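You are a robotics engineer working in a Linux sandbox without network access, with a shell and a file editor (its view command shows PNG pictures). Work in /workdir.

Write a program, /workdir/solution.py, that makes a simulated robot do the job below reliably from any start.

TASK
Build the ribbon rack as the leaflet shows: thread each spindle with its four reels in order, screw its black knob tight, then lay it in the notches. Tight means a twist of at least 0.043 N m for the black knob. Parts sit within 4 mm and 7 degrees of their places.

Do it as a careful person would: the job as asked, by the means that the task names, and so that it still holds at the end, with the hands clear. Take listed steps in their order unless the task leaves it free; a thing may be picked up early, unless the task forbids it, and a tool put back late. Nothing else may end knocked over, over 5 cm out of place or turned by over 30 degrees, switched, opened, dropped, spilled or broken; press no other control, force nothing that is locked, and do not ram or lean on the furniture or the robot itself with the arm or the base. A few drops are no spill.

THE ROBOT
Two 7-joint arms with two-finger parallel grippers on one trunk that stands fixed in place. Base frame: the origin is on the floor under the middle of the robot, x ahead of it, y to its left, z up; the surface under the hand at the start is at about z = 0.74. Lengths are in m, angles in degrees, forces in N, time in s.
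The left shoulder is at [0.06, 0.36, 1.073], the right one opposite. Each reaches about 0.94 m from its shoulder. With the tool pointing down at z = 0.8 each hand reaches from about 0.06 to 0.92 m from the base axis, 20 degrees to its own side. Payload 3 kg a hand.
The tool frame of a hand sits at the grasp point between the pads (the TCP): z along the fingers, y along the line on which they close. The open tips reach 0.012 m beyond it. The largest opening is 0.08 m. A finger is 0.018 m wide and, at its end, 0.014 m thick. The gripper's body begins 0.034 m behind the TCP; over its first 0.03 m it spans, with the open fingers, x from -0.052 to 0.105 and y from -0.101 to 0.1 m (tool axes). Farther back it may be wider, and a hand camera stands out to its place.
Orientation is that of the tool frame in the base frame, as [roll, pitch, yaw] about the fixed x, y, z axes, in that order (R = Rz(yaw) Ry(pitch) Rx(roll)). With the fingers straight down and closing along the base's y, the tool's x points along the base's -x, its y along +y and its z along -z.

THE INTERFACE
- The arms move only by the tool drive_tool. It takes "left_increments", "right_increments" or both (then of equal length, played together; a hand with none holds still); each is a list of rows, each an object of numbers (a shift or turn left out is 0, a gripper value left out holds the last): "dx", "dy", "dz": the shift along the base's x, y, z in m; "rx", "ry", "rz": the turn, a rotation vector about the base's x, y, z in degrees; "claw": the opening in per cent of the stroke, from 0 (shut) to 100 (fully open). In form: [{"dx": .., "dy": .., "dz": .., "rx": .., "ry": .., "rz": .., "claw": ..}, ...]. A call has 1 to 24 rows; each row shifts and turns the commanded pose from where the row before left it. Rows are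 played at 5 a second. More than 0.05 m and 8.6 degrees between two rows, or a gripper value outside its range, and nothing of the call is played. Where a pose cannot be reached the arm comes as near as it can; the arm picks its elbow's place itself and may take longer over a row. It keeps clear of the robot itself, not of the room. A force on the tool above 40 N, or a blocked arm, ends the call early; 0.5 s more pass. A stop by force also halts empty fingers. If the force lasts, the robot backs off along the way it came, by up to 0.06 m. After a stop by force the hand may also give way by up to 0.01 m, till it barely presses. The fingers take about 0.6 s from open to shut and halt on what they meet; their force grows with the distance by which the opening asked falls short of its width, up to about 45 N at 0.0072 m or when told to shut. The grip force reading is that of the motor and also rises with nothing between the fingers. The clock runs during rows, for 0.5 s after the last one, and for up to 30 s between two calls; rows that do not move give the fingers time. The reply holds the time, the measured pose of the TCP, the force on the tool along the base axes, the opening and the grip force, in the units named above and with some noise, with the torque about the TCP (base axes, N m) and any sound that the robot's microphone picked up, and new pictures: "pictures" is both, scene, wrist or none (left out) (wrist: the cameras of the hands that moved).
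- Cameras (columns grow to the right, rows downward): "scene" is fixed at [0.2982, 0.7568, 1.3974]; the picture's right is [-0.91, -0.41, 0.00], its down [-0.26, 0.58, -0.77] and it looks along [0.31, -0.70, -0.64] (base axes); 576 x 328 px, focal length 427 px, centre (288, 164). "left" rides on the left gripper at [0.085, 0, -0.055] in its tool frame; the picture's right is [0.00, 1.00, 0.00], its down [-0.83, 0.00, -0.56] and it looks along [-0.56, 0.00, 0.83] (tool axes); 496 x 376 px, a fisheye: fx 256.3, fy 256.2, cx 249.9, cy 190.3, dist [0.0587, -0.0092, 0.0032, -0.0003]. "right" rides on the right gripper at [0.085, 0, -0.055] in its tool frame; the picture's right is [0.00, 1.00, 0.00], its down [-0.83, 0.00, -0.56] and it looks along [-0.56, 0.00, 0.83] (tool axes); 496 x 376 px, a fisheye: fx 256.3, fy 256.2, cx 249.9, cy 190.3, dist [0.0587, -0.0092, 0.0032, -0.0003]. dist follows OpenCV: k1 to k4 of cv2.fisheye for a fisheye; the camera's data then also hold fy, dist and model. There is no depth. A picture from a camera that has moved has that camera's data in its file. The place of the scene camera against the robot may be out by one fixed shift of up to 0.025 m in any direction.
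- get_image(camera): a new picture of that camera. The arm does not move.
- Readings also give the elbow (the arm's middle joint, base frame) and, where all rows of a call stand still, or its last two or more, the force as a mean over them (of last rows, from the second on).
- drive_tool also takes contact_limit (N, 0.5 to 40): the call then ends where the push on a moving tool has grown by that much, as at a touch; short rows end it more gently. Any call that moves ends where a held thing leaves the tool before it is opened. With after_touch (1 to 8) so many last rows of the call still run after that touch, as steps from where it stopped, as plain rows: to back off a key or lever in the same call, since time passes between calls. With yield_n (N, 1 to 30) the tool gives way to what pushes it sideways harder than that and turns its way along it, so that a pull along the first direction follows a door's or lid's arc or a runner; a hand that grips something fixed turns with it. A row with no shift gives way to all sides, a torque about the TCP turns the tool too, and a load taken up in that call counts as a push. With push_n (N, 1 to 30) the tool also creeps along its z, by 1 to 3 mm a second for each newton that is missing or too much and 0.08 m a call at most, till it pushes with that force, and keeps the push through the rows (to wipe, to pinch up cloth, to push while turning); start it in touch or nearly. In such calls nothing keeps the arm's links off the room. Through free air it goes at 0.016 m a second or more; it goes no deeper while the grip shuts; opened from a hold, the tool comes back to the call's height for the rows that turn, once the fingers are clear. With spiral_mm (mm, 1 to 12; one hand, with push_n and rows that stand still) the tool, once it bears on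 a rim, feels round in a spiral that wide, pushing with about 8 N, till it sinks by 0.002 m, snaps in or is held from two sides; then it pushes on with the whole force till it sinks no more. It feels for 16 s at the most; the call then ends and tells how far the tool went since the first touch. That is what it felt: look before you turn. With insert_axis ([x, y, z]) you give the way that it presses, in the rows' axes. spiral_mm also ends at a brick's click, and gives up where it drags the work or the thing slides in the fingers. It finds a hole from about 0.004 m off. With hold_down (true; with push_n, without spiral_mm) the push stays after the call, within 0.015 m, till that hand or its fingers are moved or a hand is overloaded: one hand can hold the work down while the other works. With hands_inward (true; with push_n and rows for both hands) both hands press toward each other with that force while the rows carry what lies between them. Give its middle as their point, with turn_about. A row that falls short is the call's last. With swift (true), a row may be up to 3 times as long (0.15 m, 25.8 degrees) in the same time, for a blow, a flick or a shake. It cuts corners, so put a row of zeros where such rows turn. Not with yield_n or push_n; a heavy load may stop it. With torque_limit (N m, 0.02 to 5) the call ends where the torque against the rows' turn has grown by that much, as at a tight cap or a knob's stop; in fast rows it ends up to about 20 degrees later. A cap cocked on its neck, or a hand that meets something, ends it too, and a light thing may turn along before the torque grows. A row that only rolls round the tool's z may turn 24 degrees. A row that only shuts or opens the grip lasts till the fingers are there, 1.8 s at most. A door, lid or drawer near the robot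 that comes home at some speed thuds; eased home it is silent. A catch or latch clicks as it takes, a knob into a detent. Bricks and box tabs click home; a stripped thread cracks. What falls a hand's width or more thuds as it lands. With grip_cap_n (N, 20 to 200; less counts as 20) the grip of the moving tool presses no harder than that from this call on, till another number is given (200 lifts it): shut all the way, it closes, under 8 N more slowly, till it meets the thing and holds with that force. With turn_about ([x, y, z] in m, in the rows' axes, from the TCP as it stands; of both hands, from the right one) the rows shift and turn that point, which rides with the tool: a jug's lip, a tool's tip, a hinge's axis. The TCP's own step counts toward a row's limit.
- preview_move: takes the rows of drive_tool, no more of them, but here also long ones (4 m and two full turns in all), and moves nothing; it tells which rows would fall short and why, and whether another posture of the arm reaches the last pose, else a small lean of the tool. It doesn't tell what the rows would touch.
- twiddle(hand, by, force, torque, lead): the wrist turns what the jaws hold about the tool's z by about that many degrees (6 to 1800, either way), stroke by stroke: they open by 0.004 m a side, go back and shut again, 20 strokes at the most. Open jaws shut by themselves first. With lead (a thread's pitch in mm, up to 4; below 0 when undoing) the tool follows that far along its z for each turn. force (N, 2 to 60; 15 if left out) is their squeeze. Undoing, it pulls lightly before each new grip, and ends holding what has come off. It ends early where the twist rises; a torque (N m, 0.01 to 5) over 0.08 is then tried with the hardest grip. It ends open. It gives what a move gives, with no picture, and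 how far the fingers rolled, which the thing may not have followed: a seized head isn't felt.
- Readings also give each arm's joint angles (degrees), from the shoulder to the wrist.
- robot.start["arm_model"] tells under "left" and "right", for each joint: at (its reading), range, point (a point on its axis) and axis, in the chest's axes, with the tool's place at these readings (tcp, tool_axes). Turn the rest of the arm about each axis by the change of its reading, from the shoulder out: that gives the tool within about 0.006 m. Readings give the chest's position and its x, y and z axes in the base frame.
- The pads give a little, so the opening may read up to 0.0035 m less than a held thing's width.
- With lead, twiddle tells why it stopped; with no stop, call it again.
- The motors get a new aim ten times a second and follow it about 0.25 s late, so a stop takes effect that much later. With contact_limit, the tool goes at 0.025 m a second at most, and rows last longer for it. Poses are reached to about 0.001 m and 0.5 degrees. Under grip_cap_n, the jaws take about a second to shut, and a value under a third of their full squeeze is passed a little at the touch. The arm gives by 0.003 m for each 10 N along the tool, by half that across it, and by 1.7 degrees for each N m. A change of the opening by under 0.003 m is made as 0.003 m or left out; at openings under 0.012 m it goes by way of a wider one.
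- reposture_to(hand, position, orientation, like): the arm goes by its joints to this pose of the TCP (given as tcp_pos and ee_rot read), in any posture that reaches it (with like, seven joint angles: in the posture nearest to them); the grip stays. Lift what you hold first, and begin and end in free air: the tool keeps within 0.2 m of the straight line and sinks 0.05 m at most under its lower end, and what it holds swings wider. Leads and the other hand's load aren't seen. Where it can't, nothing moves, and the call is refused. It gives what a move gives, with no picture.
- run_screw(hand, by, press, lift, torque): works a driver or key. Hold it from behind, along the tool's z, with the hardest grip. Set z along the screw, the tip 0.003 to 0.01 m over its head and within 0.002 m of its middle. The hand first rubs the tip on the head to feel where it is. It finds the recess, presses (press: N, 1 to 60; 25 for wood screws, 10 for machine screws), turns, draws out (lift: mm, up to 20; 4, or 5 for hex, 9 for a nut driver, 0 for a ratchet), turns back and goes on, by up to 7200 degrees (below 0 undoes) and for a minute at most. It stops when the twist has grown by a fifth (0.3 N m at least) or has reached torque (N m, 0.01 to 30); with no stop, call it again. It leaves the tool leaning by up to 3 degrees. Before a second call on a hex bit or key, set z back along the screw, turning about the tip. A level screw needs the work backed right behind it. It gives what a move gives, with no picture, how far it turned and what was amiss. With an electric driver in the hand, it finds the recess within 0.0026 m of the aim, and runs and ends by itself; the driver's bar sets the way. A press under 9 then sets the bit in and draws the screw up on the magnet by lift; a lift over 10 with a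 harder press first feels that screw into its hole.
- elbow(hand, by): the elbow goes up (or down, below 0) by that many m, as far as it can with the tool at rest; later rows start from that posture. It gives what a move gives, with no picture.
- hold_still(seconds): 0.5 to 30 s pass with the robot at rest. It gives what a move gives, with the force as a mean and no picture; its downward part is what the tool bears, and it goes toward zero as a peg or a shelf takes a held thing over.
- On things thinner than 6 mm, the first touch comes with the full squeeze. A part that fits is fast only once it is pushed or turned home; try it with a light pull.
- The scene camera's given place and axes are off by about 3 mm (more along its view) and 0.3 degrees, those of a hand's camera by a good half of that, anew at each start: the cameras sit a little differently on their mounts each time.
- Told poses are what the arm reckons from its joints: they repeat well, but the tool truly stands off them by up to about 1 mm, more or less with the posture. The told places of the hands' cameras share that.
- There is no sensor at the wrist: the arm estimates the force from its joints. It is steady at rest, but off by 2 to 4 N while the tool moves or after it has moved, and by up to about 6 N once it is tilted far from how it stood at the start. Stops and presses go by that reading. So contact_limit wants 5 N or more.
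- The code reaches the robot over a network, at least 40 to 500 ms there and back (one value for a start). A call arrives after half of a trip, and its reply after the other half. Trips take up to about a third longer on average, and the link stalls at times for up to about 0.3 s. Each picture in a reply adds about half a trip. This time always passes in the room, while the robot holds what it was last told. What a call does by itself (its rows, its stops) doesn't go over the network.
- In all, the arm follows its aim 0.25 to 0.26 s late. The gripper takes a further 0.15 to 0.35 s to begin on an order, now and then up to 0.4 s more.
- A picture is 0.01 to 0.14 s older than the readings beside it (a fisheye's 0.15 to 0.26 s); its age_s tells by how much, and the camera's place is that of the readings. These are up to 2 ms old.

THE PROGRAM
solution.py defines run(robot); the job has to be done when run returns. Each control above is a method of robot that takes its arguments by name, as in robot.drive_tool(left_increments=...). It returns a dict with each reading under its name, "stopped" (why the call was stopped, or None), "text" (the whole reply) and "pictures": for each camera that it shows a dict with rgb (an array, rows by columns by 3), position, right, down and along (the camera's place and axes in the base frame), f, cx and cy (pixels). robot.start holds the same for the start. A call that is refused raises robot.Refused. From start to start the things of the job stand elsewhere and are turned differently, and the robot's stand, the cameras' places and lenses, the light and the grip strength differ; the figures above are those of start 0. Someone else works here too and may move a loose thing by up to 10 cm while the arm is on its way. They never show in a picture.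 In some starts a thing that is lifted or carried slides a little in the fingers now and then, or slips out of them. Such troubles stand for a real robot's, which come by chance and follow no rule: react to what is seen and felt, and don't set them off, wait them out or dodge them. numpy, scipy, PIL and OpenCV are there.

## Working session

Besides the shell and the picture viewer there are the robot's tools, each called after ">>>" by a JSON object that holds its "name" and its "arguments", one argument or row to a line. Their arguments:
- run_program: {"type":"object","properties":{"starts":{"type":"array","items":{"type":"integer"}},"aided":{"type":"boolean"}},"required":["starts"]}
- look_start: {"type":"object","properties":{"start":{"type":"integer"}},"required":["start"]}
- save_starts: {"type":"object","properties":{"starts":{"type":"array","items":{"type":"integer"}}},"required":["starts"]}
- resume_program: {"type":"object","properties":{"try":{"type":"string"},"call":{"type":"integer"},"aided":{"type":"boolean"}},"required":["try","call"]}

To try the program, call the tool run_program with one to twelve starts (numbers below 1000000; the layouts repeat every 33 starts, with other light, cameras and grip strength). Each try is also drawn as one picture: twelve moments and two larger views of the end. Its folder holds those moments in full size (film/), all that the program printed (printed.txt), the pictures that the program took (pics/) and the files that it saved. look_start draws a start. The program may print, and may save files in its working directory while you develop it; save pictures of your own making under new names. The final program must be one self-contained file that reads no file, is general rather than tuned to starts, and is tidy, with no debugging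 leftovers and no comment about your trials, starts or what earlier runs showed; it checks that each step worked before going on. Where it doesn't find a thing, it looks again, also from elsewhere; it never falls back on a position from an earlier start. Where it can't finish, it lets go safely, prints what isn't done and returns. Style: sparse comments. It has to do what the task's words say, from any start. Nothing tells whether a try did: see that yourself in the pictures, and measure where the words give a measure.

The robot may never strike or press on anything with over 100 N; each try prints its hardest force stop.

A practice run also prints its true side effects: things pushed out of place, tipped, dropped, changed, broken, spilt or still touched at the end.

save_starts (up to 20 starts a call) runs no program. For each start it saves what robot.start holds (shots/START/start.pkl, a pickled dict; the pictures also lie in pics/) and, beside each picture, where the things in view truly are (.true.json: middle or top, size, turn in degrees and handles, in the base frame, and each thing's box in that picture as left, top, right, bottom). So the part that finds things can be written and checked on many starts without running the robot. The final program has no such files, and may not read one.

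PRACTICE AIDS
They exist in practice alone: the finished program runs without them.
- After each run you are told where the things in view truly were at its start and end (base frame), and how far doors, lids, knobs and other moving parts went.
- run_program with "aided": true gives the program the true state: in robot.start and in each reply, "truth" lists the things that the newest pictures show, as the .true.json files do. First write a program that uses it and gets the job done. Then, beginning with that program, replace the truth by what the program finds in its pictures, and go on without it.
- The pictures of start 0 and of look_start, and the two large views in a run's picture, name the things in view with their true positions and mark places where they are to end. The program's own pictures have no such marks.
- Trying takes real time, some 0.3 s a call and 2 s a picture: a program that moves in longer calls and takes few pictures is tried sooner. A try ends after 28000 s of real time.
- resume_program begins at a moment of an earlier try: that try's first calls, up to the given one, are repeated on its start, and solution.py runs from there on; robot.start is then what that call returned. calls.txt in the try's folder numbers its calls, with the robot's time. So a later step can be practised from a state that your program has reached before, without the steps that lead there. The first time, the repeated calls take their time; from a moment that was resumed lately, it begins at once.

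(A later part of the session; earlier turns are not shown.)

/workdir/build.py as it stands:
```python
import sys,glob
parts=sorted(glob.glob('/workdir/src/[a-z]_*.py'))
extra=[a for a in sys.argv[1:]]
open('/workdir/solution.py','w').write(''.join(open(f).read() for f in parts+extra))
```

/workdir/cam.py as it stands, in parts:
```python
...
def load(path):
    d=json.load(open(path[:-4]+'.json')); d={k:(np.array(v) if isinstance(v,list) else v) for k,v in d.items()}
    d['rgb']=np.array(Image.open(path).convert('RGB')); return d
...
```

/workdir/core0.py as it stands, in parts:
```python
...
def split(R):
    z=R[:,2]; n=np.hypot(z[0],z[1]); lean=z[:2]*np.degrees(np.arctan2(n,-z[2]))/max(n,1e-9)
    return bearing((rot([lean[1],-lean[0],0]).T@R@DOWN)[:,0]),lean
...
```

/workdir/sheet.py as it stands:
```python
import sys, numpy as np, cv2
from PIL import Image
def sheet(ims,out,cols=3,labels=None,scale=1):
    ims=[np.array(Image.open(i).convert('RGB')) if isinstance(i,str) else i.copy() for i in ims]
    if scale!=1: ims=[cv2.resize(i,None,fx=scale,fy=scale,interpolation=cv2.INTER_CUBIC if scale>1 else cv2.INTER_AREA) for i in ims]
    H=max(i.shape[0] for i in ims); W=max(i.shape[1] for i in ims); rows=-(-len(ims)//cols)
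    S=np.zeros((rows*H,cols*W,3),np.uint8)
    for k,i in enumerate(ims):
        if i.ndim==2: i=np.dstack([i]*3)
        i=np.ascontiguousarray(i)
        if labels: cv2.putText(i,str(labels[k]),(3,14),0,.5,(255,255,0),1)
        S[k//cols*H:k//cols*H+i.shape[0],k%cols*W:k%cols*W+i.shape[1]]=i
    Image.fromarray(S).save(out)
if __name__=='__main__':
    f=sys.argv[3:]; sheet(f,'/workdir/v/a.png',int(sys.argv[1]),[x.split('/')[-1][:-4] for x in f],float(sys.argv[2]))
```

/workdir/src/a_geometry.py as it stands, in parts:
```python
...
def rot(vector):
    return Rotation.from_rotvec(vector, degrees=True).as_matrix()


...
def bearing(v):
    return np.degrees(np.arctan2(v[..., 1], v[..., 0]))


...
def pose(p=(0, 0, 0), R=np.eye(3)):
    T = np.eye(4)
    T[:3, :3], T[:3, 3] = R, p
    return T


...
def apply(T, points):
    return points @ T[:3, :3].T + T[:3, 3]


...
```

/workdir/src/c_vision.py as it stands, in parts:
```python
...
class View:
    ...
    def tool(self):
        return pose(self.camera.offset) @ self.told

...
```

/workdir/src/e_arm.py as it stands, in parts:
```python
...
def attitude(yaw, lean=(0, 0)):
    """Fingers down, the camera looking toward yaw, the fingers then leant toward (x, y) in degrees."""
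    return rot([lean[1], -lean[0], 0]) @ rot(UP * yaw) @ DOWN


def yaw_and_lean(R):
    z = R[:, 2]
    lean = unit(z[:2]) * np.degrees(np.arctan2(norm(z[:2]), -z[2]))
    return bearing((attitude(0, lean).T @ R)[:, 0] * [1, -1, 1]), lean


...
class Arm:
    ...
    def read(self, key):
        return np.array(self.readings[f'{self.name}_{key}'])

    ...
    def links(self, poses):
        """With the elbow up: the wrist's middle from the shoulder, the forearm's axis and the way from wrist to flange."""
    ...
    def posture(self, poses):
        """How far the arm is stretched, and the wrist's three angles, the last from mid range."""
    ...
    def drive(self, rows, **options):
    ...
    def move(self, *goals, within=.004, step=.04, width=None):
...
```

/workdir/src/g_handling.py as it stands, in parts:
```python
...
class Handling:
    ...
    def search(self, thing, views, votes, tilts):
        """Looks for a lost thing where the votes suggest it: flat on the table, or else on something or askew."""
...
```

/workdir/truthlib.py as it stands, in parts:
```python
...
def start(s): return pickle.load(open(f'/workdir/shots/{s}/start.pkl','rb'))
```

```bash
cd /workdir; cat src/h_job.py
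```

```text
# ---------------------------------------------------------------- the job

SLOTS = [pose((side * SLOT, 0, BASE_TOP - TAB)) for side in (-1, 1)]
NOTCHES = [pose((-MIDDLE, side * NOTCH, AXLE), rot(Y * 90)) for side in (-1, 1)]
STROKE = 142  # degrees each way from the middle of the wrist's range
PITCH = .001
PRESS = .006  # aiming this far into the knob presses with about 10 N, at which the table holds about 0.1 N m


class Job(Handling):
    def __init__(self, robot):
        super().__init__(robot)
        self.mounts = []  # (thing, target, seat, method) in the leaflet's order

    @property
    def left_to_do(self):
        return [m for m in self.mounts if m[0] not in m[1].parts]

    def build(self):
        """Works through the mounts, looking everything over after any trouble; tells whether the rack is done."""
        troubles, shaken = collections.Counter(), False
        while max(troubles.values(), default=0) < 7:
            try:
                if shaken:
                    self.draw_back()
                    if self.mounts:
                        self.look_over(self.survey())
                shaken = False
                if not self.mounts:
                    self.take_stock()
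                    self.arrange()
                elif self.left_to_do:
                    thing, target, seat, method = self.left_to_do[0]
                    if thing.lost or target.lost:
                        raise Trouble(f'the {(thing if thing.lost else target).name} is not to be found')
                    if not self.confirm(thing, target, seat, [method(thing, target, seat)]):
                        raise Trouble(f'the {thing.name} is not in its place')
                else:
                    self.inspect()
                    return True
            except Trouble as trouble:
                print(f'Trouble: {trouble}.')
                troubles[len(self.left_to_do)] += 1
                shaken = True
        return False

    # ---- knowing where things are

    def take_stock(self):
        self.things = []
        views = self.survey()
        votes = Votes(views)
        self.things = [Thing(kind, pose(UP * TABLE)) for kind in ('base', 'block', 'spindle', 'spindle', *REELS, 'knob', 'knob')]
        block = self.all('block')[0]
        block.parts = {Thing('cheek', pose()): pose((x, 0, .0078)) for x in (-.027, .027)}
        for thing in self.things:
            thing.lost = True
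        for thing in self.things:
            self.search(thing, views, votes, [0])
        if any(t.lost for t in self.things):
            raise Trouble('not found: ' + ', '.join(t.name for t in self.things if t.lost))
        calibrate(views, [(*t.body, self.around(t)) for t in self.all(*REELS)])
        for thing in self.things:
            self.see(thing, views)
        for cheek in list(block.parts):
            self.detach(cheek, block, False)
        self.things.append(Thing('leaflet', votes.leaflet()))

    def arrange(self):
        """Settles which of the like parts goes where, the easiest first."""
        base, cheeks = self.all('base')[0], self.all('cheek')
        costs = {(cheek, i): min(self.plan(cheek, base.T @ SLOTS[i], base)[0], 99) for cheek in cheeks for i in (0, 1)}
        pairs = min((list(zip(cheeks, order)) for order in ((0, 1), (1, 0))), key=lambda both: sum(map(costs.get, both)))
        self.mounts = [(cheek, base, SLOTS[i], self.put_cheek) for cheek, i in sorted(pairs, key=costs.get)]
        spindles = sorted(self.all('spindle'), key=lambda t: abs(t.T[1, 3]))
        knobs = sorted(self.all('knob'), key=lambda t: self.plan(t, None)[0])
        for place, spindle, tints, knob, notches in zip(('front', 'back'), spindles, ORDER, knobs, NOTCHES):
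            spindle.name, knob.name = f'{place} spindle', f'{place} knob'
            self.mounts += [(self.all(tint)[0], spindle, pose(UP * (COLLAR + i * REEL)), self.put_reel) for i, tint in enumerate(tints)]
            self.mounts += [(knob, spindle, pose(UP * (TIP - PITCH)), self.put_knob), (spindle, base, notches, self.put_spindle)]

    def detach(self, part, target, lost):
        part.T, part.lost = target.T @ target.parts.pop(part), lost
        self.things.append(part)

    def seated(self, thing, target, seat, views):
        """Whether the pictures show a thing on its seat."""
        others = [(target.core, target.T)] + [(t.pieces, target.T @ T) for t, T in target.parts.items() if t is not thing]
        last, thing.T = thing.T, target.T @ seat
        T, quality, _ = fit(*thing.body, views, (.002, .002, .001, .5, .5, .5), others=others + self.around(target, thing))
        thing.T = last
        return quality > .45 and apart(T, target.T @ seat) < .004

    def confirm(self, thing, target, seat, views):
        """A thing that is seen on its seat counts as a part of its target from then on."""
        if target.lost or not self.seated(thing, target, seat, views):
            return False
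        thing.T, target.parts[thing] = target.T @ seat, seat
        self.things.remove(thing)
        return True

    def draw_back(self):
        for arm in self.arms:
            if not arm.load and arm.miss(arm.home) > .02:
                arm.jaws(min(arm.width + .012, .08))
                arm.move(arm.tool @ pose(-UP * .06), within=.03, step=.02)
                self.park(arm)

    def look_over(self, views):
        """Finds anew whatever is not where it was."""
        votes, base = Votes(views), self.all('base')[0]
        resting = [t for t in self.things if t.kind != 'leaflet' and not self.holder(t)]
        for thing in resting:
            thing.lost = thing.lost or not self.see(thing, views)
        for target in [t for t in resting if t.lost and (t is base or t.parts)]:
            self.search(target, views, votes, target.tilts if BY_KNOB in target.grips else [0])
        if not any(arm.load for arm in self.arms):
            for target in resting:
                for part, seat in list(target.parts.items()):
                    if not target.lost and not self.seated(part, target, seat, views) if target is base else target.lost and BY_KNOB not in target.grips:
                        self.detach(part, target, True)
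        for thing, target, seat, _ in self.left_to_do[:1]:
            if not self.holder(thing):
                self.confirm(thing, target, seat, views)
        for thing in self.things:
            if thing.lost:
                self.search(thing, views, votes, thing.tilts)

    def inspect(self):
        base, views = self.all('base')[0], []
        arm = min(self.arms, key=lambda arm: norm(base.T[:3, 3] - arm.shoulder))
        for turn in (-70, 0, 70):
            yaw = bearing(base.T[:3, 3] - arm.shoulder) - 40 * arm.side + turn
            self.travel(arm, pose(base.T[:3, 3] + UP * .2 - unit((base.T[:3, 3] - arm.shoulder) * FLAT) * .07, attitude(yaw)), .08)
            views.append(arm.look())
        if not self.see(base, views) or not all(self.seated(part, base, seat, views) for part, seat in base.parts.items()):
            raise Trouble('the rack does not look right')

    # ---- the steps; each gives a view of its result

    def put_cheek(self, cheek, base, seat):
        arm = self.fetch(cheek, base.T @ seat, base)
        self.lower(arm, self.reach(arm, base.T @ seat, base), base, TAB + .005)
        return self.let_go(arm, cheek)

    def put_reel(self, reel, spindle, seat):
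        if not spindle.parts:
            self.shift(spindle, True)
        release = max(seat[2, 3] + .003, TIP - .049)  # the tip stays clear of the palm
        arm = self.fetch(reel, raised(spindle.T, release), spindle)
        self.lower(arm, self.reach(arm, raised(spindle.T, release), spindle), spindle, TIP + .006 - release, 0)
        self.expect(spindle, arm.look())
        return self.let_go(arm, reel)

    def put_knob(self, knob, spindle, seat):
        if self.holder(knob) and self.holder(knob).grasp[2, 2] > -.99:
            self.shift(knob, True)
        goal = raised(spindle.T, TIP)
        arm = self.fetch(knob, goal, spindle, [grip for grip in knob.grips if grip.T[2, 2] < -.99])
        self.lower(arm, self.wound(arm, goal @ inv(arm.grasp)) @ arm.grasp, spindle, .006)
        self.expect(spindle, arm.look())
        arm.load = None
        self.stroke(arm, PRESS - .002)
        return self.let_go(arm, knob)

    def put_spindle(self, spindle, base, seat):
        if BY_KNOB not in spindle.grips:
            self.tighten(spindle)
            spindle.grips, spindle.tilts = [BY_KNOB] + BY_REELS, [0, 90]
        arm = self.fetch(spindle, base.T @ seat, base)
        self.lower(arm, self.reach(arm, base.T @ seat, base), base, .043)
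        return self.let_go(arm, spindle, .055)

    @staticmethod
    def wound(arm, tool):
        """The tool pose turned about its axis to where a clockwise stroke begins."""
        return tool @ pose(R=rot(UP * (arm.posture(tool)[3] * arm.side - STROKE)))

    @staticmethod
    def stroke(arm, depth):
        """Presses the knob down, so that the table holds the spindle, and turns it."""
        start = arm.tool
        arm.drive([row(-UP * depth / 2)] * 2 + [row()])
        shift, turn = (start[:3, 3] - arm.tool[:3, 3]) * FLAT, rotvec(start[:3, :3] @ arm.tool[:3, :3].T) * FLAT
        rows = [row(-UP * PITCH * 15 / 360, -UP * 15)] * round(2 * STROKE / 15)
        stopped = arm.drive([row(shift, turn), row()] + rows + [row()])
        if stopped:
            raise Trouble(f'the {arm.name} arm stopped: {stopped}')
        arm.drive([row(UP * depth - shift, -turn), row()])

    def knob_height(self, spindle, view):
        """Measures the spindle and how far its knob still stands off the shoulder."""
        knob = next(t for t in spindle.parts if t.kind == 'knob')
        self.expect(spindle, view)
        reels = [p for p in spindle.pieces if p.tint != 'black']
        T, quality, _ = fit(knob.core, spindle.T @ spindle.parts[knob], [view], (.0002, .0002, .003, 0, 0, 0), others=[(reels, spindle.T)])
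        if quality < .4:
            self.detach(knob, spindle, True)
            raise Trouble(f'the {knob.name} is not on its spindle')
        height = np.clip(T[2, 3] - spindle.T[2, 3], SHOULDER, TIP)
        spindle.parts[knob] = pose(UP * height)
        return height - SHOULDER

    def tighten(self, spindle):
        """Turns until the knob is down, then two strokes more, in which the spindle slips on the table like a clutch."""
        grip, extra = BY_KNOB, 0
        arm = min(self.arms, key=lambda arm: arm.strain(self.wound(arm, spindle.T @ grip.T)) + .5 * (arm.miss(arm.home) < .02))
        self.travel(arm, raised(self.wound(arm, spindle.T @ grip.T), .04), grip.opening)
        for _ in range(14):
            extra += self.knob_height(spindle, arm.look()) < .0008
            if extra > 2:
                return
            self.close_on(arm, spindle, Grip(grip.girth, inv(spindle.T) @ self.wound(arm, spindle.T @ grip.T)))
            self.stroke(arm, PRESS)
            arm.jaws(grip.opening)
            arm.move(self.wound(arm, arm.tool))
        raise Trouble(f'the knob of the {spindle.name} does not run down')

    def finish(self):
        """Puts down what is still held and takes the hands clear."""
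        for arm in self.arms:
            with contextlib.suppress(Trouble):
                if arm.load:
                    self.shift(arm.load, False)
        for arm in self.arms:
            with contextlib.suppress(Trouble):
                if arm.load:
                    arm.feel(raised(arm.tool, TABLE + .012 - arm.tool[2, 3]))
                    self.let_go(arm, arm.load)
        with contextlib.suppress(Trouble):
            self.draw_back()


def run(robot):
    job = Job(robot)
    done = job.build()
    job.finish()
    if done:
        print('The rack is built.')
    else:
        missing = [f'the {thing.name} is not on the {target.name}' for thing, target, _, _ in job.left_to_do]
        print('Not done:', '; '.join(missing) or ('the rack failed its last check' if job.mounts else 'the parts were not found'))
```

```bash
cd /workdir; for s in 0 1 3 9; do echo "== $s"; grep -B4 -A2 "fell short" runs/017_start$s/printed.txt | cut -c1-200; done; ls runs/017_start0; cat dev.py; tail -5 runs/017_start0/calls.txt
```

```text
== 0
    [420] elbow 84 -> 82
    [422] elbow 82 -> 82
    [424] elbow 83 -> 82
    [426] elbow 83 -> 83
Trouble: the left arm fell short.
    [429] elbow 77 -> 77
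    [431] elbow 75 -> 75
== 1
    [738] elbow -49 -> -13
    [740] elbow -31 -> -27
[752] #136 t1161 hand_over done
    [753] elbow -81 -> -79
Trouble: the right arm fell short.
    [759] elbow -78 -> -44
    [764] elbow -35 -> -13
--
    [773] elbow -82 -> -79
    [775] elbow -79 -> -79
    [777] elbow -79 -> -79
    [779] elbow -79 -> -79
Trouble: the right arm fell short.
    [781] elbow -79 -> -79
    [783] elbow -78 -> -24
    [787] elbow -31 -> -8
    [792] elbow -37 -> -30
    [796] elbow -76 -> -76
Trouble: the right arm fell short.
    [801] elbow -79 -> -75
    [803] elbow -73 -> -7
== 3
    #80 g/pick spindle q 0.91 n 121 moved [0.2 0.3 0. ] err [-0.2 -0.9 -0. ]
    #81 g/pick spindle q 0.89 n 136 moved [-0.1  0.1  0. ] err [-0.2 -0.8 -0. ]
[443] #81 t662 pick spindle left lean 0 cost 0.0 w 0.0096
    [444] elbow 77 -> 77
Trouble: the left arm fell short.
    [449] elbow 82 -> 77
    [451] elbow 72 -> 6
== 9
    #119 g/pick knob q 0.87 n 84 moved [0.5 0.4 0. ] err [0.2 0.1 0.5]
    #120 g/pick knob q 0.56 n 74 moved [-0.7 -0.   0. ] err [-0.4  0.1 -0.5]
[621] #120 t996 pick knob left lean 0 cost 0.0 w 0.0283
    [622] elbow 56 -> 56
Trouble: the left arm fell short.
    [627] elbow 67 -> 12
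    [631] elbow 35 -> 13
--
    [640] elbow 80 -> 77
    [642] elbow 80 -> 78
    [644] elbow 78 -> 78
    [646] elbow 81 -> 79
Trouble: the left arm fell short.
    [648] elbow 79 -> 79
    [650] elbow 77 -> 20
calls.txt
film
film.png
log.pkl
pics
printed.txt
solution.py
import glob, pickle, sys, time
exec(''.join(open(f).read() for f in sorted(glob.glob('/workdir/src/[a-z]_*.py'))))
from sheet import sheet
np.set_printoptions(precision=4,suppress=True,linewidth=160)
def kind(t):
    w=t['name'].split()
    return w[0] if w[-1]=='reel' else w[-1]
def tpose(t): return pose([*t['centre'][:2],t['foot_top_z'][0]],rot([0,0,t['yaw']]))
def load13(s):
    L=[l for l in pickle.load(open(f'/workdir/runs/013_start{s}/log.pkl','rb')) if 'pic' in l]
    for l in L: l['truth']=[t for t in l['truth'] if kind(t) in SHAPES and kind(t)!='leaflet']
    cams={'left':Camera(),'right':Camera()}
    for l in L: l['view']=View(cams[l['hand']],l['pic'],pose(l['p'],l['R']),l['width'])
    return L,cams
def draw(view,bodies,scale=2,crop=None,reach=3,others=()):
    im=cv2.resize(np.uint8(view.rgb),None,fx=scale,fy=scale,interpolation=cv2.INTER_CUBIC)
    allp=[]
    for k,(pieces,T) in enumerate(bodies):
        P,N,I,O=view.outline(pieces,T,[b for j,b in enumerate(bodies) if j!=k]+list(others))
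        if not len(P): continue
        px=view.project(apply(T,P)); sh,pl=view.edges(px,N,I,reach); allp.append(px)
        for p,n,s,q in zip(px,N,sh,pl):
            a=((p+.5)*scale-.5); b=((p+n*s+.5)*scale-.5)
            cv2.circle(im,tuple(int(x*16) for x in a),12,(0,255,0) if q>.2 else (255,0,255),-1,cv2.LINE_AA,4)
            if q>.2: cv2.line(im,tuple(int(x*16) for x in a),tuple(int(x*16) for x in b),(255,0,0),1,cv2.LINE_AA,4)
    if crop and allp:
        c=np.vstack(allp); c=(c.min(0)+c.max(0))/2*scale
        im=cv2.getRectSubPix(im,(crop,crop),(float(round(c[0]))+.5*(1-crop%2),float(round(c[1]))+.5*(1-crop%2)))
    return im
def cal13(s):
    L,cams=load13(s); M=pickle.load(open('/workdir/mounts13.pkl','rb'))
    for h in cams: cams[h].mount=M[s,h][0]; cams[h].offset=UP*M[s,h][1]
    return L,cams
def loadrun(path,calibrated=True):
    L=pickle.load(open(f'/workdir/runs/{path}/log.pkl','rb'))
    cams={'left':Camera(),'right':Camera()}
    for l in L:
        l['pic']['rgb']=cv2.imdecode(l['png'],-1); l['view']=View(cams[l['hand']],l['pic'],l['told'],l['width'])
        l['all']=l['truth'] or []; l['truth']=[t for t in l['all'] if kind(t) in SHAPES and kind(t)!='leaflet']
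        if calibrated: cams[l['hand']].mount=l['mount']; cams[l['hand']].offset=l['offset']
    return L,cams
def scene_of(l):
    out=[]
    for k,T,ex,lost in l['things']:
        t=Thing(k,T); t.core=t.core+[Piece(a,b) for a,b in ex]; t.lost=lost; out.append(t)
    return out
def show(path,nums,kinds,scale=2,crop=None,cols=3):
    L,_=loadrun(path); ims=[]
    for n in nums:
        l=L[n]; S=[t for t in scene_of(l) if t.kind in kinds and norm(t.T[:2,3]-l['told'][:2,3])<.15]
        ims.append(draw(l['view'],[t.body for t in S],scale,crop))
    sheet(ims,'/workdir/v/a.png',cols,[f'{n} {L[n]["tag"]}' for n in nums])
723 1186.2 s drive_tool
724 1186.3 s get_image
725 1188.7 s drive_tool
726 1190.2 s drive_tool
727 1193.2 s drive_tool
```

```bash
cd /workdir; grep -B14 -A12 "fell short" runs/017_start0/printed.txt | cut -c1-200; cat > /tmp/j.py <<'E'
import pickle,sys,numpy as np
np.set_printoptions(precision=3,suppress=True,linewidth=200)
exec(open('/workdir/dev.py').read())
L=pickle.load(open(f'/workdir/runs/{sys.argv[1]}/log.pkl','rb'))
for i in range(int(sys.argv[2]),min(len(L),int(sys.argv[3]))):
    l=L[i]; y,le=yaw_and_lean(l['told'][:3,:3])
    print(i,l['tag'][-28:],l['hand'][0],l['told'][:3,3].round(2),round(y),le.round(0),l['joints'].round(0))
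E
python3 /tmp/j.py 017_start0 0 85; python3 -c "
import pickle
s=pickle.load(open('shots/0/start.pkl','rb')); print(s['arm_model']['left']['range'],s['arm_model']['right']['range'])"
```

```text
    #69 g/pick teal q 0.97 n 161 moved [0.7 0.4 0. ] err [1.3 0.1 0. ]
    #70 g/pick teal q 0.95 n 151 moved [ 0.3 -0.3  0. ] err [ 0.7 -0.2  0. ]
[404] #70 t650 pick teal left lean 0 cost 0.0 w 0.0479
    [405] elbow 72 -> 41
    #71 grasp teal q 0.95 moved [ 1.  -0.  -0.5] [-0.   0.6  0. ] err [0.8 1.2 1.1]
    #71 g/lower spindle q 0.90 n 96 moved [-0.   0.4  0. ] err [ 0.3  0.6 -0. ]
[412] #71 t663 lower teal at [0.6592 0.0399 0.826 ] dz 1.0 F [0.5 1.1 1. ] err [0.3 0.8 1. ]
    #72 put_reel spindle q 0.89 n 101 moved [ 0.  -0.3  0. ] err [ 0.3  0.2 -0. ]
    [416] elbow 52 -> 46
[419] #73 t669 seated teal True q 0.91 n 100
    [420] elbow 84 -> 82
    [422] elbow 82 -> 82
    [424] elbow 83 -> 82
    [426] elbow 83 -> 83
Trouble: the left arm fell short.
    [429] elbow 77 -> 77
    [431] elbow 75 -> 75
    [433] elbow 81 -> 35
    [438] elbow -28 -> -2
[487] #87 t769 seated cheek True q 0.66 n 654
[487] #87 t769 seated cheek True q 0.80 n 797
[487] #87 t769 seated spindle True q 0.77 n 1811
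[487] #87 t769 seated blue False q 0.03 n 876
    #88 g/pick blue q 0.95 n 164 moved [-0.4  0.9  0. ] err [-0.4  0.6  0. ]
    #89 g/pick blue q 0.95 n 166 moved [-0.3  0.5  0. ] err [0.3 1.1 0. ]
[497] #89 t789 pick blue right lean 0 cost 0.0 w 0.0492
    #90 grasp blue q 0.95 moved [ 1.9  0.  -1. ] [-0.   0.8 -0. ] err [-0.4 -0.4  0.6]
0 g/take_stock/survey l [0.55 0.42 1.02] 0 [ 0. -0.] [ -3.  -6.  -4. 133.  -0.  52.  -7.]
1 g/take_stock/survey l [0.72 0.4  1.  ] 0 [-0.  0.] [-1. 23. -3. 97.  1. 60. -4.]
2 g/take_stock/survey l [0.7  0.12 1.  ] 0 [0. 0.] [17. 27.  4. 91. -2. 62. 22.]
3 g/take_stock/survey l [ 0.66 -0.06  0.96] -80 [ 0. -0.] [ 22.  41.  19.  77. -13.  64. -38.]
4 g/take_stock/survey l [0.62 0.04 0.97] -170 [22.  0.] [   5.   19.   27.  117.  -37.   32. -111.]
5 g/take_stock/survey l [ 0.56 -0.04  0.96] 50 [ 0. -0.] [ 34.  22.   5. 105.  -2.  53.  90.]
6 g/take_stock/survey l [0.55 0.14 1.02] 0 [0. 0.] [ 21.   1.   3. 125.  -0.  53.  24.]
7 g/take_stock/survey r [ 0.55 -0.42  1.02] 0 [0. 0.] [  4.  -6. -10. 133.  -1.  52.  -6.]
8 g/take_stock/survey r [ 0.72 -0.4   1.  ] 0 [0. 0.] [ 4. 23. -8. 97.  4. 60. -6.]
9 g/take_stock/survey r [ 0.7  -0.12  1.  ] 0 [0. 0.] [21. 27. -1. 91.  0. 62. 20.]
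10 g/take_stock/survey r [0.66 0.06 0.96] 80 [-0. -0.] [ 26.  40.  13.  77.  -9.  64. -41.]
11 g/take_stock/survey r [ 0.62 -0.04  0.97] 170 [22.  0.] [  11.   18.   20.  118.  -34.   30. -113.]
12 g/take_stock/survey r [0.56 0.04 0.96] -50 [0. 0.] [ 38.  22.   0. 105.  -0.  53.  88.]
13 g/take_stock/survey r [ 0.55 -0.14  1.02] 0 [-0.  0.] [ 26.   2.  -2. 124.   0.  54.  24.]
14 lift/g/pick l [0.74 0.4  0.85] -5 [0. 0.] [  8.  40. -13.  95.  11.  46. -15.]
15 lift/g/pick l [0.75 0.4  0.81] -5 [0. 0.] [  7.  45. -12.  94.  12.  43. -15.]
16 put_cheek/g/lower l [0.56 0.21 0.85] -82 [0. 0.] [ 14.  17.   3. 133.  -2.  30. -63.]
17 put_cheek/let_go l [0.56 0.21 0.86] -82 [ 0. -0.] [ 13.  16.   4. 134.  -2.  30. -64.]
18 lift/g/pick l [0.75 0.45 0.85] -5 [0. 0.] [  3.  42. -12.  92.  11.  47. -19.]
19 lift/g/pick l [0.75 0.45 0.81] -5 [0. 0.] [  2.  46. -11.  91.  12.  44. -19.]
20 put_cheek/g/lower l [0.68 0.22 0.85] -82 [ 0. -0.] [  8.  31.   4. 109.  -3.  40. -68.]
21 put_cheek/let_go l [0.68 0.22 0.86] -82 [ 0. -1.] [  7.  30.   5. 110.  -3.  40. -68.]
22 lift/g/pick l [0.77 0.08 0.91] -70 [ 0. -0.] [ 19.  49.   3.  69.  -3.  62. -48.]
23 lift/g/pick l [0.77 0.08 0.85] -70 [-0.  0.] [ 19.  53.   3.  69.  -3.  58. -47.]
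24 shift/g/lower l [ 0.66 -0.03  0.89] -80 [-0. -0.] [ 27.  41.   7.  85.  -6.  54. -44.]
25 put_reel/shift/let_go l [ 0.66 -0.03  0.92] -80 [0. 0.] [ 27.  39.   8.  85.  -6.  57. -44.]
26 lift/g/pick r [ 0.76 -0.13  0.8 ] 60 [0. 0.] [ 25.  55. -10.  76.  11.  50. -48.]
27 lift/g/pick r [ 0.76 -0.13  0.76] 60 [-0. -0.] [ 25.  60.  -9.  73.  10.  48. -46.]
28 put_reel/g/lower r [ 0.66 -0.03  0.93] 70 [-0. -0.] [ 36.  32.  -8.  93.   5.  55. -44.]
29 put_reel r [ 0.66 -0.03  0.84] 70 [0. 0.] [ 34.  40.  -7.  95.   6.  45. -45.]
30 put_reel/let_go r [ 0.66 -0.03  0.89] 70 [0. 0.] [ 35.  35.  -7.  95.   5.  50. -44.]
31 lift/g/pick r [ 0.74 -0.05  0.8 ] 130 [-6.  7.] [  18.   60.    7.   67.    4.   57. -110.]
32 lift/g/pick r [ 0.74 -0.05  0.76] 130 [-6.  8.] [  18.   64.    7.   65.    4.   55. -111.]
33 put_reel/g/lower r [ 0.66 -0.03  0.93] 60 [5. 8.] [ 34.  28.  -6. 102.  12.  42. -40.]
34 put_reel r [ 0.66 -0.03  0.84] 60 [5. 9.] [ 32.  37.  -4. 103.  14.  32. -42.]
35 put_reel/let_go r [ 0.66 -0.03  0.89] 60 [5. 9.] [ 32.  32.  -4. 103.  12.  37. -41.]
36 lift/g/pick r [0.5  0.05 0.8 ] 90 [-0.  0.] [ 44.  34.  -2. 116.   2.  31. -49.]
37 lift/g/pick r [0.5  0.05 0.76] 90 [-0.  0.] [ 44.  38.  -1. 114.   2.  28. -49.]
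38 put_reel/g/lower r [ 0.66 -0.03  0.93] 70 [-0.  0.] [ 35.  32.  -8.  94.   5.  55. -44.]
39 put_reel r [ 0.66 -0.03  0.84] 70 [-0.  1.] [ 34.  40.  -6.  95.   7.  45. -45.]
40 put_reel/let_go r [ 0.66 -0.03  0.89] 70 [-0.  1.] [ 34.  35.  -6.  95.   6.  50. -45.]
41 lift/g/pick l [0.65 0.06 0.8 ] -80 [  2. -10.] [ 23.  40.   3. 105.  12.  30. -65.]
42 lift/g/pick l [0.65 0.06 0.76] -80 [  2. -10.] [ 23.  45.   4. 103.  12.  27. -65.]
43 put_reel/g/lower l [ 0.66 -0.03  0.94] -70 [ 3. -9.] [ 32.  33.   0.  93.   8.  46. -43.]
44 put_reel l [ 0.66 -0.03  0.87] -70 [  3. -10.] [ 32.  40.   0.  94.  10.  39. -45.]
45 put_reel/let_go l [ 0.66 -0.03  0.91] -70 [  3. -10.] [ 31.  35.   0.  94.  10.  43. -45.]
46 lift/g/pick l [0.8  0.26 0.8 ] -40 [-0. -0.] [ 15.  56. -10.  73.  11.  52. -38.]
47 lift/g/pick l [0.8  0.26 0.77] -40 [0. 1.] [ 15.  60. -10.  71.  11.  49. -37.]
48 put_knob/g/lower l [ 0.66 -0.03  0.94] 63 [0. 0.] [ 54.  40. -27.  83.  19.  61.  86.]
49 put_knob l [ 0.66 -0.03  0.9 ] 63 [0. 0.] [ 53.  43. -26.  84.  20.  57.  86.]
50 put_knob/let_go l [ 0.66 -0.03  0.95] 138 [-1.  0.] [  13.   40.   27.   82.  -19.   63. -178.]
51 put_spindle/tighten l [ 0.66 -0.03  0.94] 64 [-0.  0.] [ 49.  40. -21.  83.  15.  60.  89.]
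52 put_spindle/tighten l [ 0.66 -0.03  0.9 ] 64 [-0.  0.] [ 49.  43. -21.  84.  17.  56.  88.]
53 put_spindle/tighten l [ 0.66 -0.03  0.9 ] 63 [-0.  0.] [ 49.  42. -20.  84.  16.  56.  88.]
54 put_spindle/tighten l [ 0.66 -0.03  0.9 ] 63 [0. 1.] [ 49.  42. -20.  85.  16.  56.  88.]
55 put_spindle/tighten l [ 0.66 -0.03  0.9 ] 64 [0. 0.] [ 48.  42. -20.  85.  16.  55.  88.]
56 put_spindle/tighten l [ 0.66 -0.03  0.9 ] 64 [0. 0.] [ 47.  42. -18.  85.  14.  55.  89.]
57 put_spindle/tighten l [ 0.66 -0.03  0.9 ] 64 [ 0. -0.] [ 47.  42. -18.  85.  15.  55.  89.]
58 put_spindle/tighten l [ 0.66 -0.03  0.9 ] 64 [-0. -0.] [ 47.  42. -18.  84.  15.  56.  89.]
59 lift/g/pick r [ 0.66 -0.03  0.93] 70 [-0. -0.] [ 34.  33.  -7.  93.   4.  55. -43.]
60 lift/g/pick r [ 0.66 -0.03  0.89] 70 [ 0. -0.] [ 34.  36.  -6.  94.   4.  50. -44.]
61 lift/g/hand_over r [ 0.68 -0.02  1.02] 90 [-0. 45.] [  12.   26.   11.   99.   51.   50. -101.]
62 lift/g/hand_over l [0.68 0.09 1.01] -90 [ -0. -45.] [ 160.  -28. -140.  105.   37.   46.  -99.]
63 put_spindle/g/lower l [0.62 0.18 0.88] 8 [ 0. -0.] [ 146.  -36. -126.  117.  -40.   47.   52.]
64 put_spindle/let_go l [0.62 0.18 0.87] 8 [-1. -1.] [ 162.  -30. -144.  117.  -25.   41.   42.]
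65 lift/g/pick l [0.57 0.35 0.91] -50 [0. 0.] [ 160.   -8. -160.  136.   -5.   36.  -45.]
66 lift/g/pick l [0.57 0.35 0.85] -50 [-0. -0.] [ 148.  -18. -148.  136.  -18.   30.  -36.]
67 shift/g/lower l [0.66 0.04 0.9 ] -70 [-0. -0.] [ 161.  -55. -119.   93.  -52.   65.  -14.]
68 put_reel/shift/let_go l [0.66 0.04 0.92] -70 [-0. -0.] [ 162.  -51. -121.   93.  -48.   64.  -16.]
69 lift/g/pick l [ 0.57 -0.04  0.8 ] -80 [-0.  0.] [ 164.  -75. -110.   97.  -77.   69.   -5.]
70 lift/g/pick l [ 0.58 -0.04  0.76] -80 [ 0. -0.] [ 164.  -81. -110.   95.  -82.   69.   -4.]
71 put_reel/g/lower l [0.66 0.04 0.94] -70 [-0. -0.] [ 164.  -47. -123.   93.  -43.   64.  -18.]
72 put_reel l [0.66 0.04 0.85] -70 [-0. -1.] [ 162.  -61. -120.   93.  -58.   62.  -12.]
73 put_reel/let_go l [0.66 0.04 0.9 ] -70 [-0. -1.] [ 162.  -53. -122.   93.  -49.   63.  -15.]
74 survey l [0.53 0.44 1.02] 0 [-0.  0.] [ 58. -19. -65. 135. -21.  56.   7.]
75 survey l [0.7  0.42 1.  ] 0 [ 0. -0.] [ -1.  21.  -5. 101.   2.  58.  -7.]
76 survey l [0.68 0.14 1.  ] 0 [-0.  0.] [17. 23.  3. 97. -1. 60. 20.]
77 survey l [ 0.64 -0.04  0.96] -80 [ 0. -0.] [ 21.  36.  18.  86. -12.  60. -40.]
78 survey l [0.6  0.06 0.97] -170 [22.  0.] [   5.   14.   25.  123.  -35.   29. -113.]
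79 survey l [ 0.54 -0.02  0.96] 50 [ 0. -0.] [ 32.  18.   7. 111.  -3.  51.  90.]
80 survey l [0.53 0.16 1.02] 0 [-0.  0.] [ 20.  -2.   3. 129.   0.  53.  23.]
81 survey r [ 0.53 -0.4   1.02] 0 [ 0. -0.] [-12.  -9.   7. 137.   1.  52.  -6.]
82 survey r [ 0.7  -0.38  1.  ] 0 [0. 0.] [ -9.  20.   8. 102.  -3.  58.   0.]
83 survey r [ 0.68 -0.1   1.  ] 0 [ 0. -0.] [10. 26. 14. 93. -7. 61. 27.]
84 survey r [0.64 0.08 0.96] 80 [ 0. -0.] [ 16.  43.  29.  77. -21.  65. -32.]
[[-164.0, 164.0], [-99.0, 99.0], [-164.0, 164.0], [6.0, 174.0], [-164.0, 164.0], [-33.0, 179.0], [-209.0, 119.0]] [[-164.0, 164.0], [-99.0, 99.0], [-164.0, 164.0], [6.0, 174.0], [-164.0, 164.0], [-33.0, 179.0], [-209.0, 119.0]]
```

```bash
cd /workdir
cat > ex13.py <<'E'


def run(robot):
    np.set_printoptions(precision=3,suppress=True,linewidth=200)
    job=Handling(robot); a=job.arms[0]
    Arm.lift_elbow=lambda s:None
    def J(tag): print(tag,a.read('joint angles').round(0),a.tool[:3,3],'t',a.readings['time'])
    def rep(like=None):
        j=a.read('joint angles'); w=a.links(a.tool)[0]
        like=like or [float(-bearing(w)*a.side),float(abs(j[1])),0,float(j[3]),0,float(j[5]),float(a.posture(a.tool)[3]-45)]
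        try:
            r=robot.reposture_to(hand=a.name,position=[float(x) for x in a.read('tcp_pos')],orientation=[float(x) for x in a.read('ee_rot')],like=like); a.readings.update(r); J(' rep'); print('   ',r['stopped'],r['text'][-150:].replace('\n','|') if first else '')
        except robot.Refused as e: print('refused',e)
    first=True
    def go(T,tag):
        rows=a.rows([T])
        for i in range(0,len(rows),5):
            a.drive(rows[i:i+5]); J(tag)
    a.move(pose((.66,-.03,1.),attitude(63))); J('wound'); rep(); first=False
    a.move(pose((.66,-.03,1.),attitude(138))); J('unwound'); rep()
    a.move(pose((.66,-.03,1.),attitude(63))); J('wound')
    go(a.home,'home')
    go(pose((.68,.22,1.01),attitude(-90,(0,-45))),'ready')
    rep()
    a.move(pose((.46,.68,1.),attitude(0)),within=.05); J('home2'); rep()
    go(pose((.68,.22,1.01),attitude(-90,(0,-45))),'ready')
    rep()
    a.move(pose((.66,-.03,1.),attitude(63))); J('wound')
    go(pose((.5,.85,1.),attitude(0)),'far')
    go(pose((.68,.22,1.01),attitude(-90,(0,-45))),'ready')
E
python3 build.py ex13.py
```

```text
(no output)
```

>>> {"name": "run_program", "arguments": {
  "starts": [0],
  "aided": true
}}

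```text
start 0: the program ran to its end; ended at 80 s after 34 calls; force stops 0; side effects: none; picture: runs/018_start0/film.png
truly, at the start (base frame, m): rack base middle [0.616, 0.216, 0.747], turned 8.0 degrees; notched cheek middle [0.749, 0.45, 0.783], turned -95.0 degrees; notched cheek middle [0.744, 0.397, 0.783], turned -95.0 degrees; wooden spindle middle [0.766, 0.084, 0.807], turned 10.0 degrees; red ribbon reel middle [0.762, -0.127, 0.752], turned -57.0 degrees; orange ribbon reel middle [0.743, -0.049, 0.752], turned 87.0 degrees; yellow ribbon reel middle [0.499, 0.046, 0.752], turned -175.0 degrees; green ribbon reel middle [0.648, 0.059, 0.752], turned 41.0 degrees; wooden spindle middle [0.566, 0.35, 0.807], turned 152.0 degrees; teal ribbon reel middle [0.574, -0.043, 0.752], turned 148.0 degrees; blue ribbon reel middle [0.526, -0.175, 0.752], turned 7.0 degrees; purple ribbon reel middle [0.829, 0.17, 0.752], turned -45.0 degrees; pink ribbon reel middle [0.671, -0.14, 0.752], turned -145.0 degrees; black knob middle [0.799, 0.258, 0.755], turned -168.0 degrees; black knob middle [0.497, 0.381, 0.755], turned -86.0 degrees; cheek block middle [0.747, 0.424, 0.748], turned -95.0 degrees
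truly, at the end (base frame, m): rack base middle [0.616, 0.216, 0.747], turned 8.0 degrees; notched cheek middle [0.749, 0.45, 0.783], turned -95.0 degrees; notched cheek middle [0.744, 0.397, 0.783], turned -95.0 degrees; wooden spindle middle [0.766, 0.084, 0.807], turned 10.0 degrees; red ribbon reel middle [0.762, -0.127, 0.752], turned -57.0 degrees; orange ribbon reel middle [0.743, -0.049, 0.752], turned 87.0 degrees; yellow ribbon reel middle [0.499, 0.046, 0.752], turned -175.0 degrees; green ribbon reel middle [0.648, 0.059, 0.752], turned 41.0 degrees; wooden spindle middle [0.566, 0.35, 0.807], turned 152.0 degrees; teal ribbon reel middle [0.574, -0.043, 0.752], turned 148.0 degrees; blue ribbon reel middle [0.526, -0.175, 0.752], turned 7.0 degrees; purple ribbon reel middle [0.829, 0.17, 0.752], turned -45.0 degrees; pink ribbon reel middle [0.671, -0.14, 0.752], turned -145.0 degrees; black knob middle [0.799, 0.258, 0.755], turned -168.0 degrees; black knob middle [0.497, 0.381, 0.755], turned -86.0 degrees; cheek block middle [0.747, 0.424, 0.748], turned -95.0 degrees
wound [29. 34.  6. 81. -3. 66. 98.] [ 0.659 -0.03   1.   ] t 2.8
 rep [32. 34.  2. 81. -1. 66. 96.] [ 0.659 -0.03   1.   ] t 3.8
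    None ]|right_elbow: [0.1031, -0.3411, 1.396]|chest position: [-0.0, -0.0002, 1.0728]|chest axes: [[1.0, 0.0, 0.0], [0.0, 1.0, 0.0002], [0.0, -0.0002, 1.0]]
unwound [   0.   42.   46.   80.  -31.   70. -173.] [ 0.659 -0.03   1.   ] t 12.5
 rep [  26.   34.    9.   81.   -5.   66. -186.] [ 0.66  -0.03   1.001] t 14.4
    None 
wound [ 59.  39. -36.  80.  24.  69.  84.] [ 0.66 -0.03  1.  ] t 23.2
home [ 64.  11. -44. 120.  10.  53.  59.] [0.588 0.15  1.   ] t 24.9
home [ 56. -15. -52. 140. -15.  50.  41.] [0.518 0.33  1.   ] t 26.5
home [ 40. -33. -60. 147. -34.  57.  12.] [0.448 0.507 1.   ] t 29.0
home [ 35. -37. -65. 145. -39.  60.  -2.] [0.42 0.58 1.  ] t 30.2
ready [ 60. -39. -75. 138. -29.  60. -21.] [0.496 0.475 1.004] t 32.7
ready [ 86. -48. -88. 128. -26.  57. -39.] [0.572 0.369 1.006] t 34.4
ready [108. -62. -94. 116. -28.  54. -57.] [0.648 0.263 1.009] t 36.0
ready [116. -68. -95. 109. -29.  52. -66.] [0.679 0.22  1.01 ] t 37.3
 rep [ -27.   22.   32.  108.   41.   57. -111.] [0.678 0.221 1.01 ] t 42.9
    None 
home2 [-43.  -1.   5. 131.   0.  50. -38.] [0.462 0.679 1.   ] t 47.9
 rep [-43.  -1.   5. 131.   0.  50. -38.] [0.462 0.679 1.   ] t 49.0
    None 
ready [-35.  -0.  10. 129.  14.  58. -60.] [0.526 0.543 1.003] t 50.7
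ready [-28.   5.  16. 123.  28.  61. -81.] [0.59  0.41  1.006] t 53.2
ready [ -23.   16.   24.  113.   39.   60. -103.] [0.654 0.274 1.01 ] t 54.8
ready [ -20.   21.   24.  108.   44.   59. -112.] [0.679 0.221 1.011] t 56.1
 rep [ -22.   21.   27.  108.   43.   58. -111.] [0.679 0.221 1.011] t 57.9
    None 
wound [34. 34. -1. 81.  1. 66. 96.] [ 0.659 -0.03   1.001] t 64.4
far [ 22.  12.  -3. 113.   1.  54.  68.] [0.624 0.162 1.001] t 66.1
far [ 11.   2. -10. 128.   1.  51.  35.] [0.59  0.353 1.   ] t 67.8
far [ -0.   2. -20. 128.   1.  51.   0.] [0.555 0.545 1.001] t 69.4
far [-14.  14. -27. 113.   8.  55. -36.] [0.521 0.736 1.001] t 71.1
far [-25.  25. -26.  97.  13.  61. -56.] [0.5   0.851 1.001] t 72.5
ready [-20.  14. -17. 110.  17.  66. -70.] [0.553 0.667 1.004] t 75.0
ready [-14.  11.  -6. 114.  28.  67. -87.] [0.606 0.481 1.006] t 76.7
ready [  -9.   16.    5.  111.   43.   64. -107.] [0.659 0.296 1.01 ] t 78.4
ready [  -4.   19.    7.  107.   50.   63. -115.] [0.68  0.221 1.011] t 79.7
```

```bash
cd /workdir; cat > /tmp/fk.py <<'E'
exec(open('/workdir/dev.py').read())
s=pickle.load(open('/workdir/shots/0/start.pkl','rb')); M=s['arm_model']['left']
def fk(j):
    T=np.eye(4)
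    for a,at,p,ax in zip(j,M['at'],M['point'],M['axis']):
        p=np.array(p); T=T@pose(p)@pose(R=rot(np.array(ax)*(a-at)))@pose(-p)
    return apply(T,np.array(M['tcp']))+s['chest position']
for a,b in [([0,42,46,80,-31,70,-173],[26,34,9,81,-5,66,-186]),([59,39,-36,80,24,69,84],[32,34,2,81,-1,66,96]),([116,-68,-95,109,-29,52,-66],[-27,22,32,108,41,57,-111]),([35,-37,-65,145,-39,60,-2],[-31,-14,0,145,0,50,-31]),([160,-28,-140,105,37,46,-99],[-4,19,7,107,50,63,-115])]:
    a,b=np.array(a,float),np.array(b,float)
    print(fk(a).round(3),[(fk(a+(b-a)*t)-fk(a)*(1-t)-fk(b)*t).round(3) for t in (.25,.5,.75)])
E
python3 /tmp/fk.py
```

```text
[ 0.662 -0.029  1.004] [array([-0.005, -0.002, -0.014]), array([-0.007, -0.002, -0.019]), array([-0.005, -0.001, -0.014])]
[ 0.66  -0.027  0.998] [array([-0.001,  0.004, -0.014]), array([-0.001,  0.005, -0.018]), array([-0.001,  0.004, -0.013])]
[0.682 0.22  1.016] [array([-0.047,  0.127,  0.315]), array([-0.082,  0.042,  0.361]), array([-0.021, -0.011,  0.175])]
[0.417 0.583 0.998] [array([-0.005,  0.008,  0.039]), array([-0.005,  0.007,  0.05 ]), array([-0.003,  0.004,  0.034])]
[0.685 0.095 1.007] [array([0.001, 0.032, 0.198]), array([-0.018,  0.01 ,  0.242]), array([-0.003, -0.01 ,  0.132])]
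```

View /workdir/runs/017_start23/film.png

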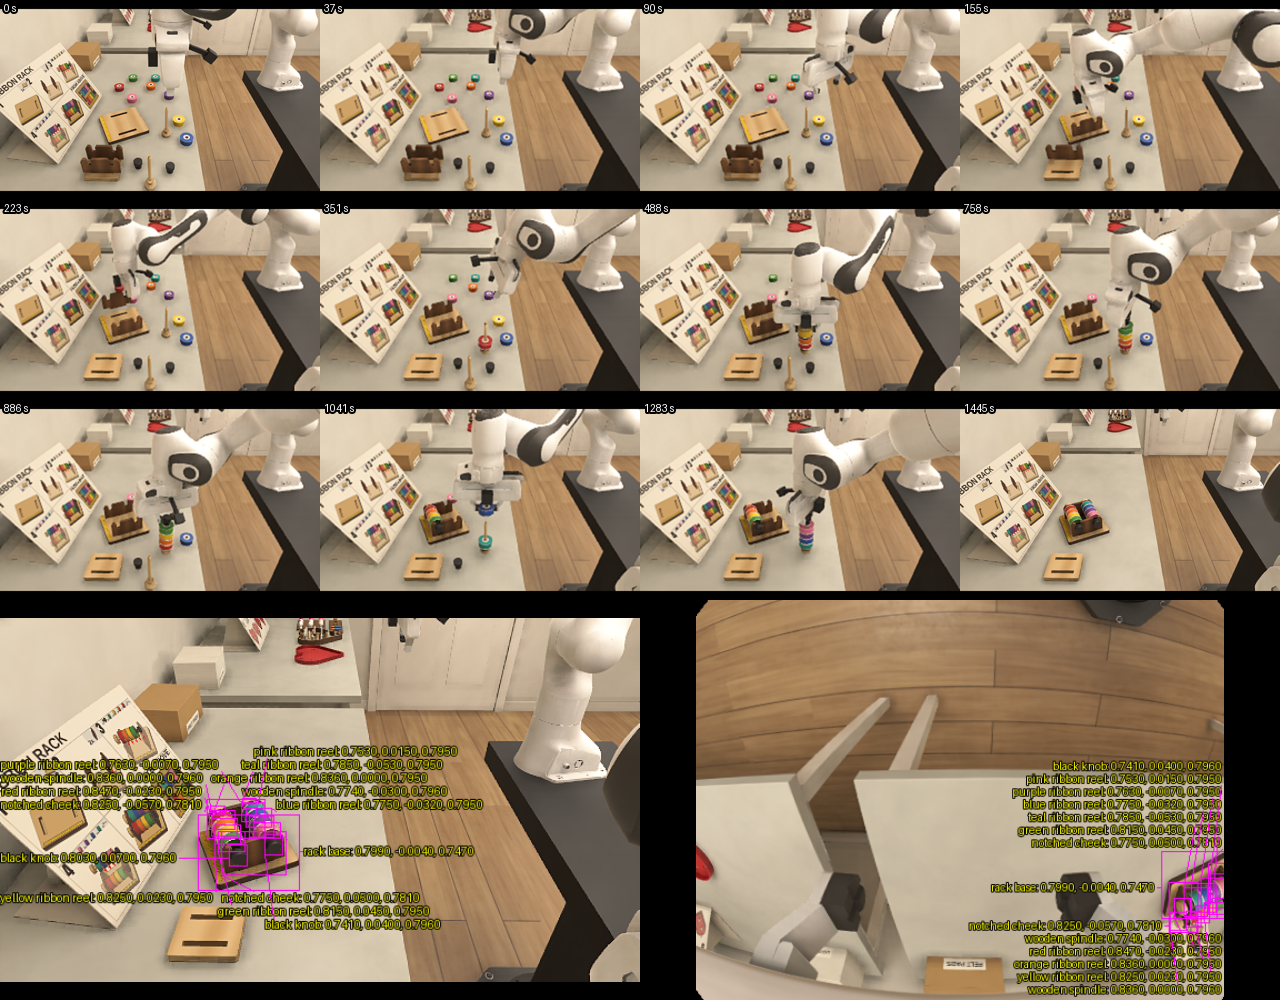

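```bash
cd /workdir; cat > qs.py <<'E'
import sys,re,glob,collections,numpy as np
D=collections.defaultdict(list)
R='red orange yellow green teal blue purple pink'.split()
for n in sys.argv[1:]:
  for d in glob.glob(f'/workdir/runs/{n}_start*/printed.txt'):
    s=d.split('/')[-2]
    for l in open(d):
        m=re.search(r'#(\d+) (?:t\d+ )?(\S+) (\S+) (True |False )?q (\d\.\d\d)',l)
        if m:
            k=m.group(3); k='reel' if k in R else ('' if k[0] in '0123456789' else k)
            D[m.group(2),k,m.group(4) or ''].append((float(m.group(5)),s.replace('_start',':')+'#'+m.group(1)))
for k,v in sorted(D.items()):
    v.sort(); q=[x[0] for x in v]
    print(*k,len(v),'med',np.median(q),'| max' if 'False' in k[2] else '| min',*[f'{a} {b}' for a,b in (v[::-1] if 'False' in k[2] else v)[:3]])
E
python3 qs.py 017
```

```text
fetch/shift cheek  1 med 0.88 | min 0.88 017:23#21
fetch/shift knob  2 med 0.91 | min 0.89 017:9#76 0.93 017:3#114
g/knob_height spindle  75 med 0.81 | min 0.71 017:1#84 0.72 017:1#87 0.73 017:0#113
g/lower base  22 med 0.775 | min 0.56 017:3#131 0.57 017:1#150 0.62 017:0#120
g/lower spindle  50 med 0.85 | min 0.67 017:1#122 0.68 017:3#64 0.73 017:3#59
g/pick cheek  26 med 0.865 | min 0.74 017:23#19 0.77 017:1#15 0.78 017:23#15
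g/pick knob  28 med 0.835 | min 0.0 017:1#62 0.0 017:9#42 0.46 017:9#58
g/pick reel  101 med 0.94 | min 0.0 017:23#61 0.42 017:31#161 0.43 017:31#177
g/pick spindle  40 med 0.88 | min 0.73 017:3#128 0.73 017:3#75 0.75 017:9#90
grasp cheek  13 med 0.92 | min 0.87 017:23#20 0.9 017:9#20 0.91 017:23#16
grasp knob  12 med 0.915 | min 0.67 017:9#75 0.81 017:9#131 0.88 017:0#105
grasp reel  40 med 0.95 | min 0.9 017:23#58 0.91 017:23#53 0.91 017:9#101
grasp spindle  30 med 0.785 | min 0.58 017:1#94 0.6 017:9#93 0.62 017:3#131
knob_height   75 med 0.84 | min 0.75 017:9#134 0.76 017:0#113 0.76 017:1#131
put_knob spindle  10 med 0.85 | min 0.74 017:0#106 0.78 017:1#80 0.8 017:23#84
put_reel spindle  40 med 0.84 | min 0.73 017:0#101 0.76 017:3#34 0.77 017:23#79
put_reel/shift spindle  10 med 0.92 | min 0.89 017:1#25 0.9 017:3#25 0.91 017:23#102
seated cheek True  50 med 0.85 | min 0.5 017:23#143 0.58 017:3#135 0.6 017:0#124
seated knob False  3 med 0.03 | max 0.03 017:9#72 0.03 017:9#56 0.03 017:1#76
seated knob True  10 med 0.885 | min 0.83 017:1#124 0.86 017:1#81 0.87 017:23#127
seated reel False  12 med 0.0 | max 0.03 017:0#87 0.02 017:23#50 0.02 017:1#51
seated reel True  40 med 0.94 | min 0.9 017:1#56 0.91 017:0#35 0.91 017:0#73
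seated spindle True  21 med 0.73 | min 0.57 017:23#140 0.66 017:23#143 0.67 017:1#151
```

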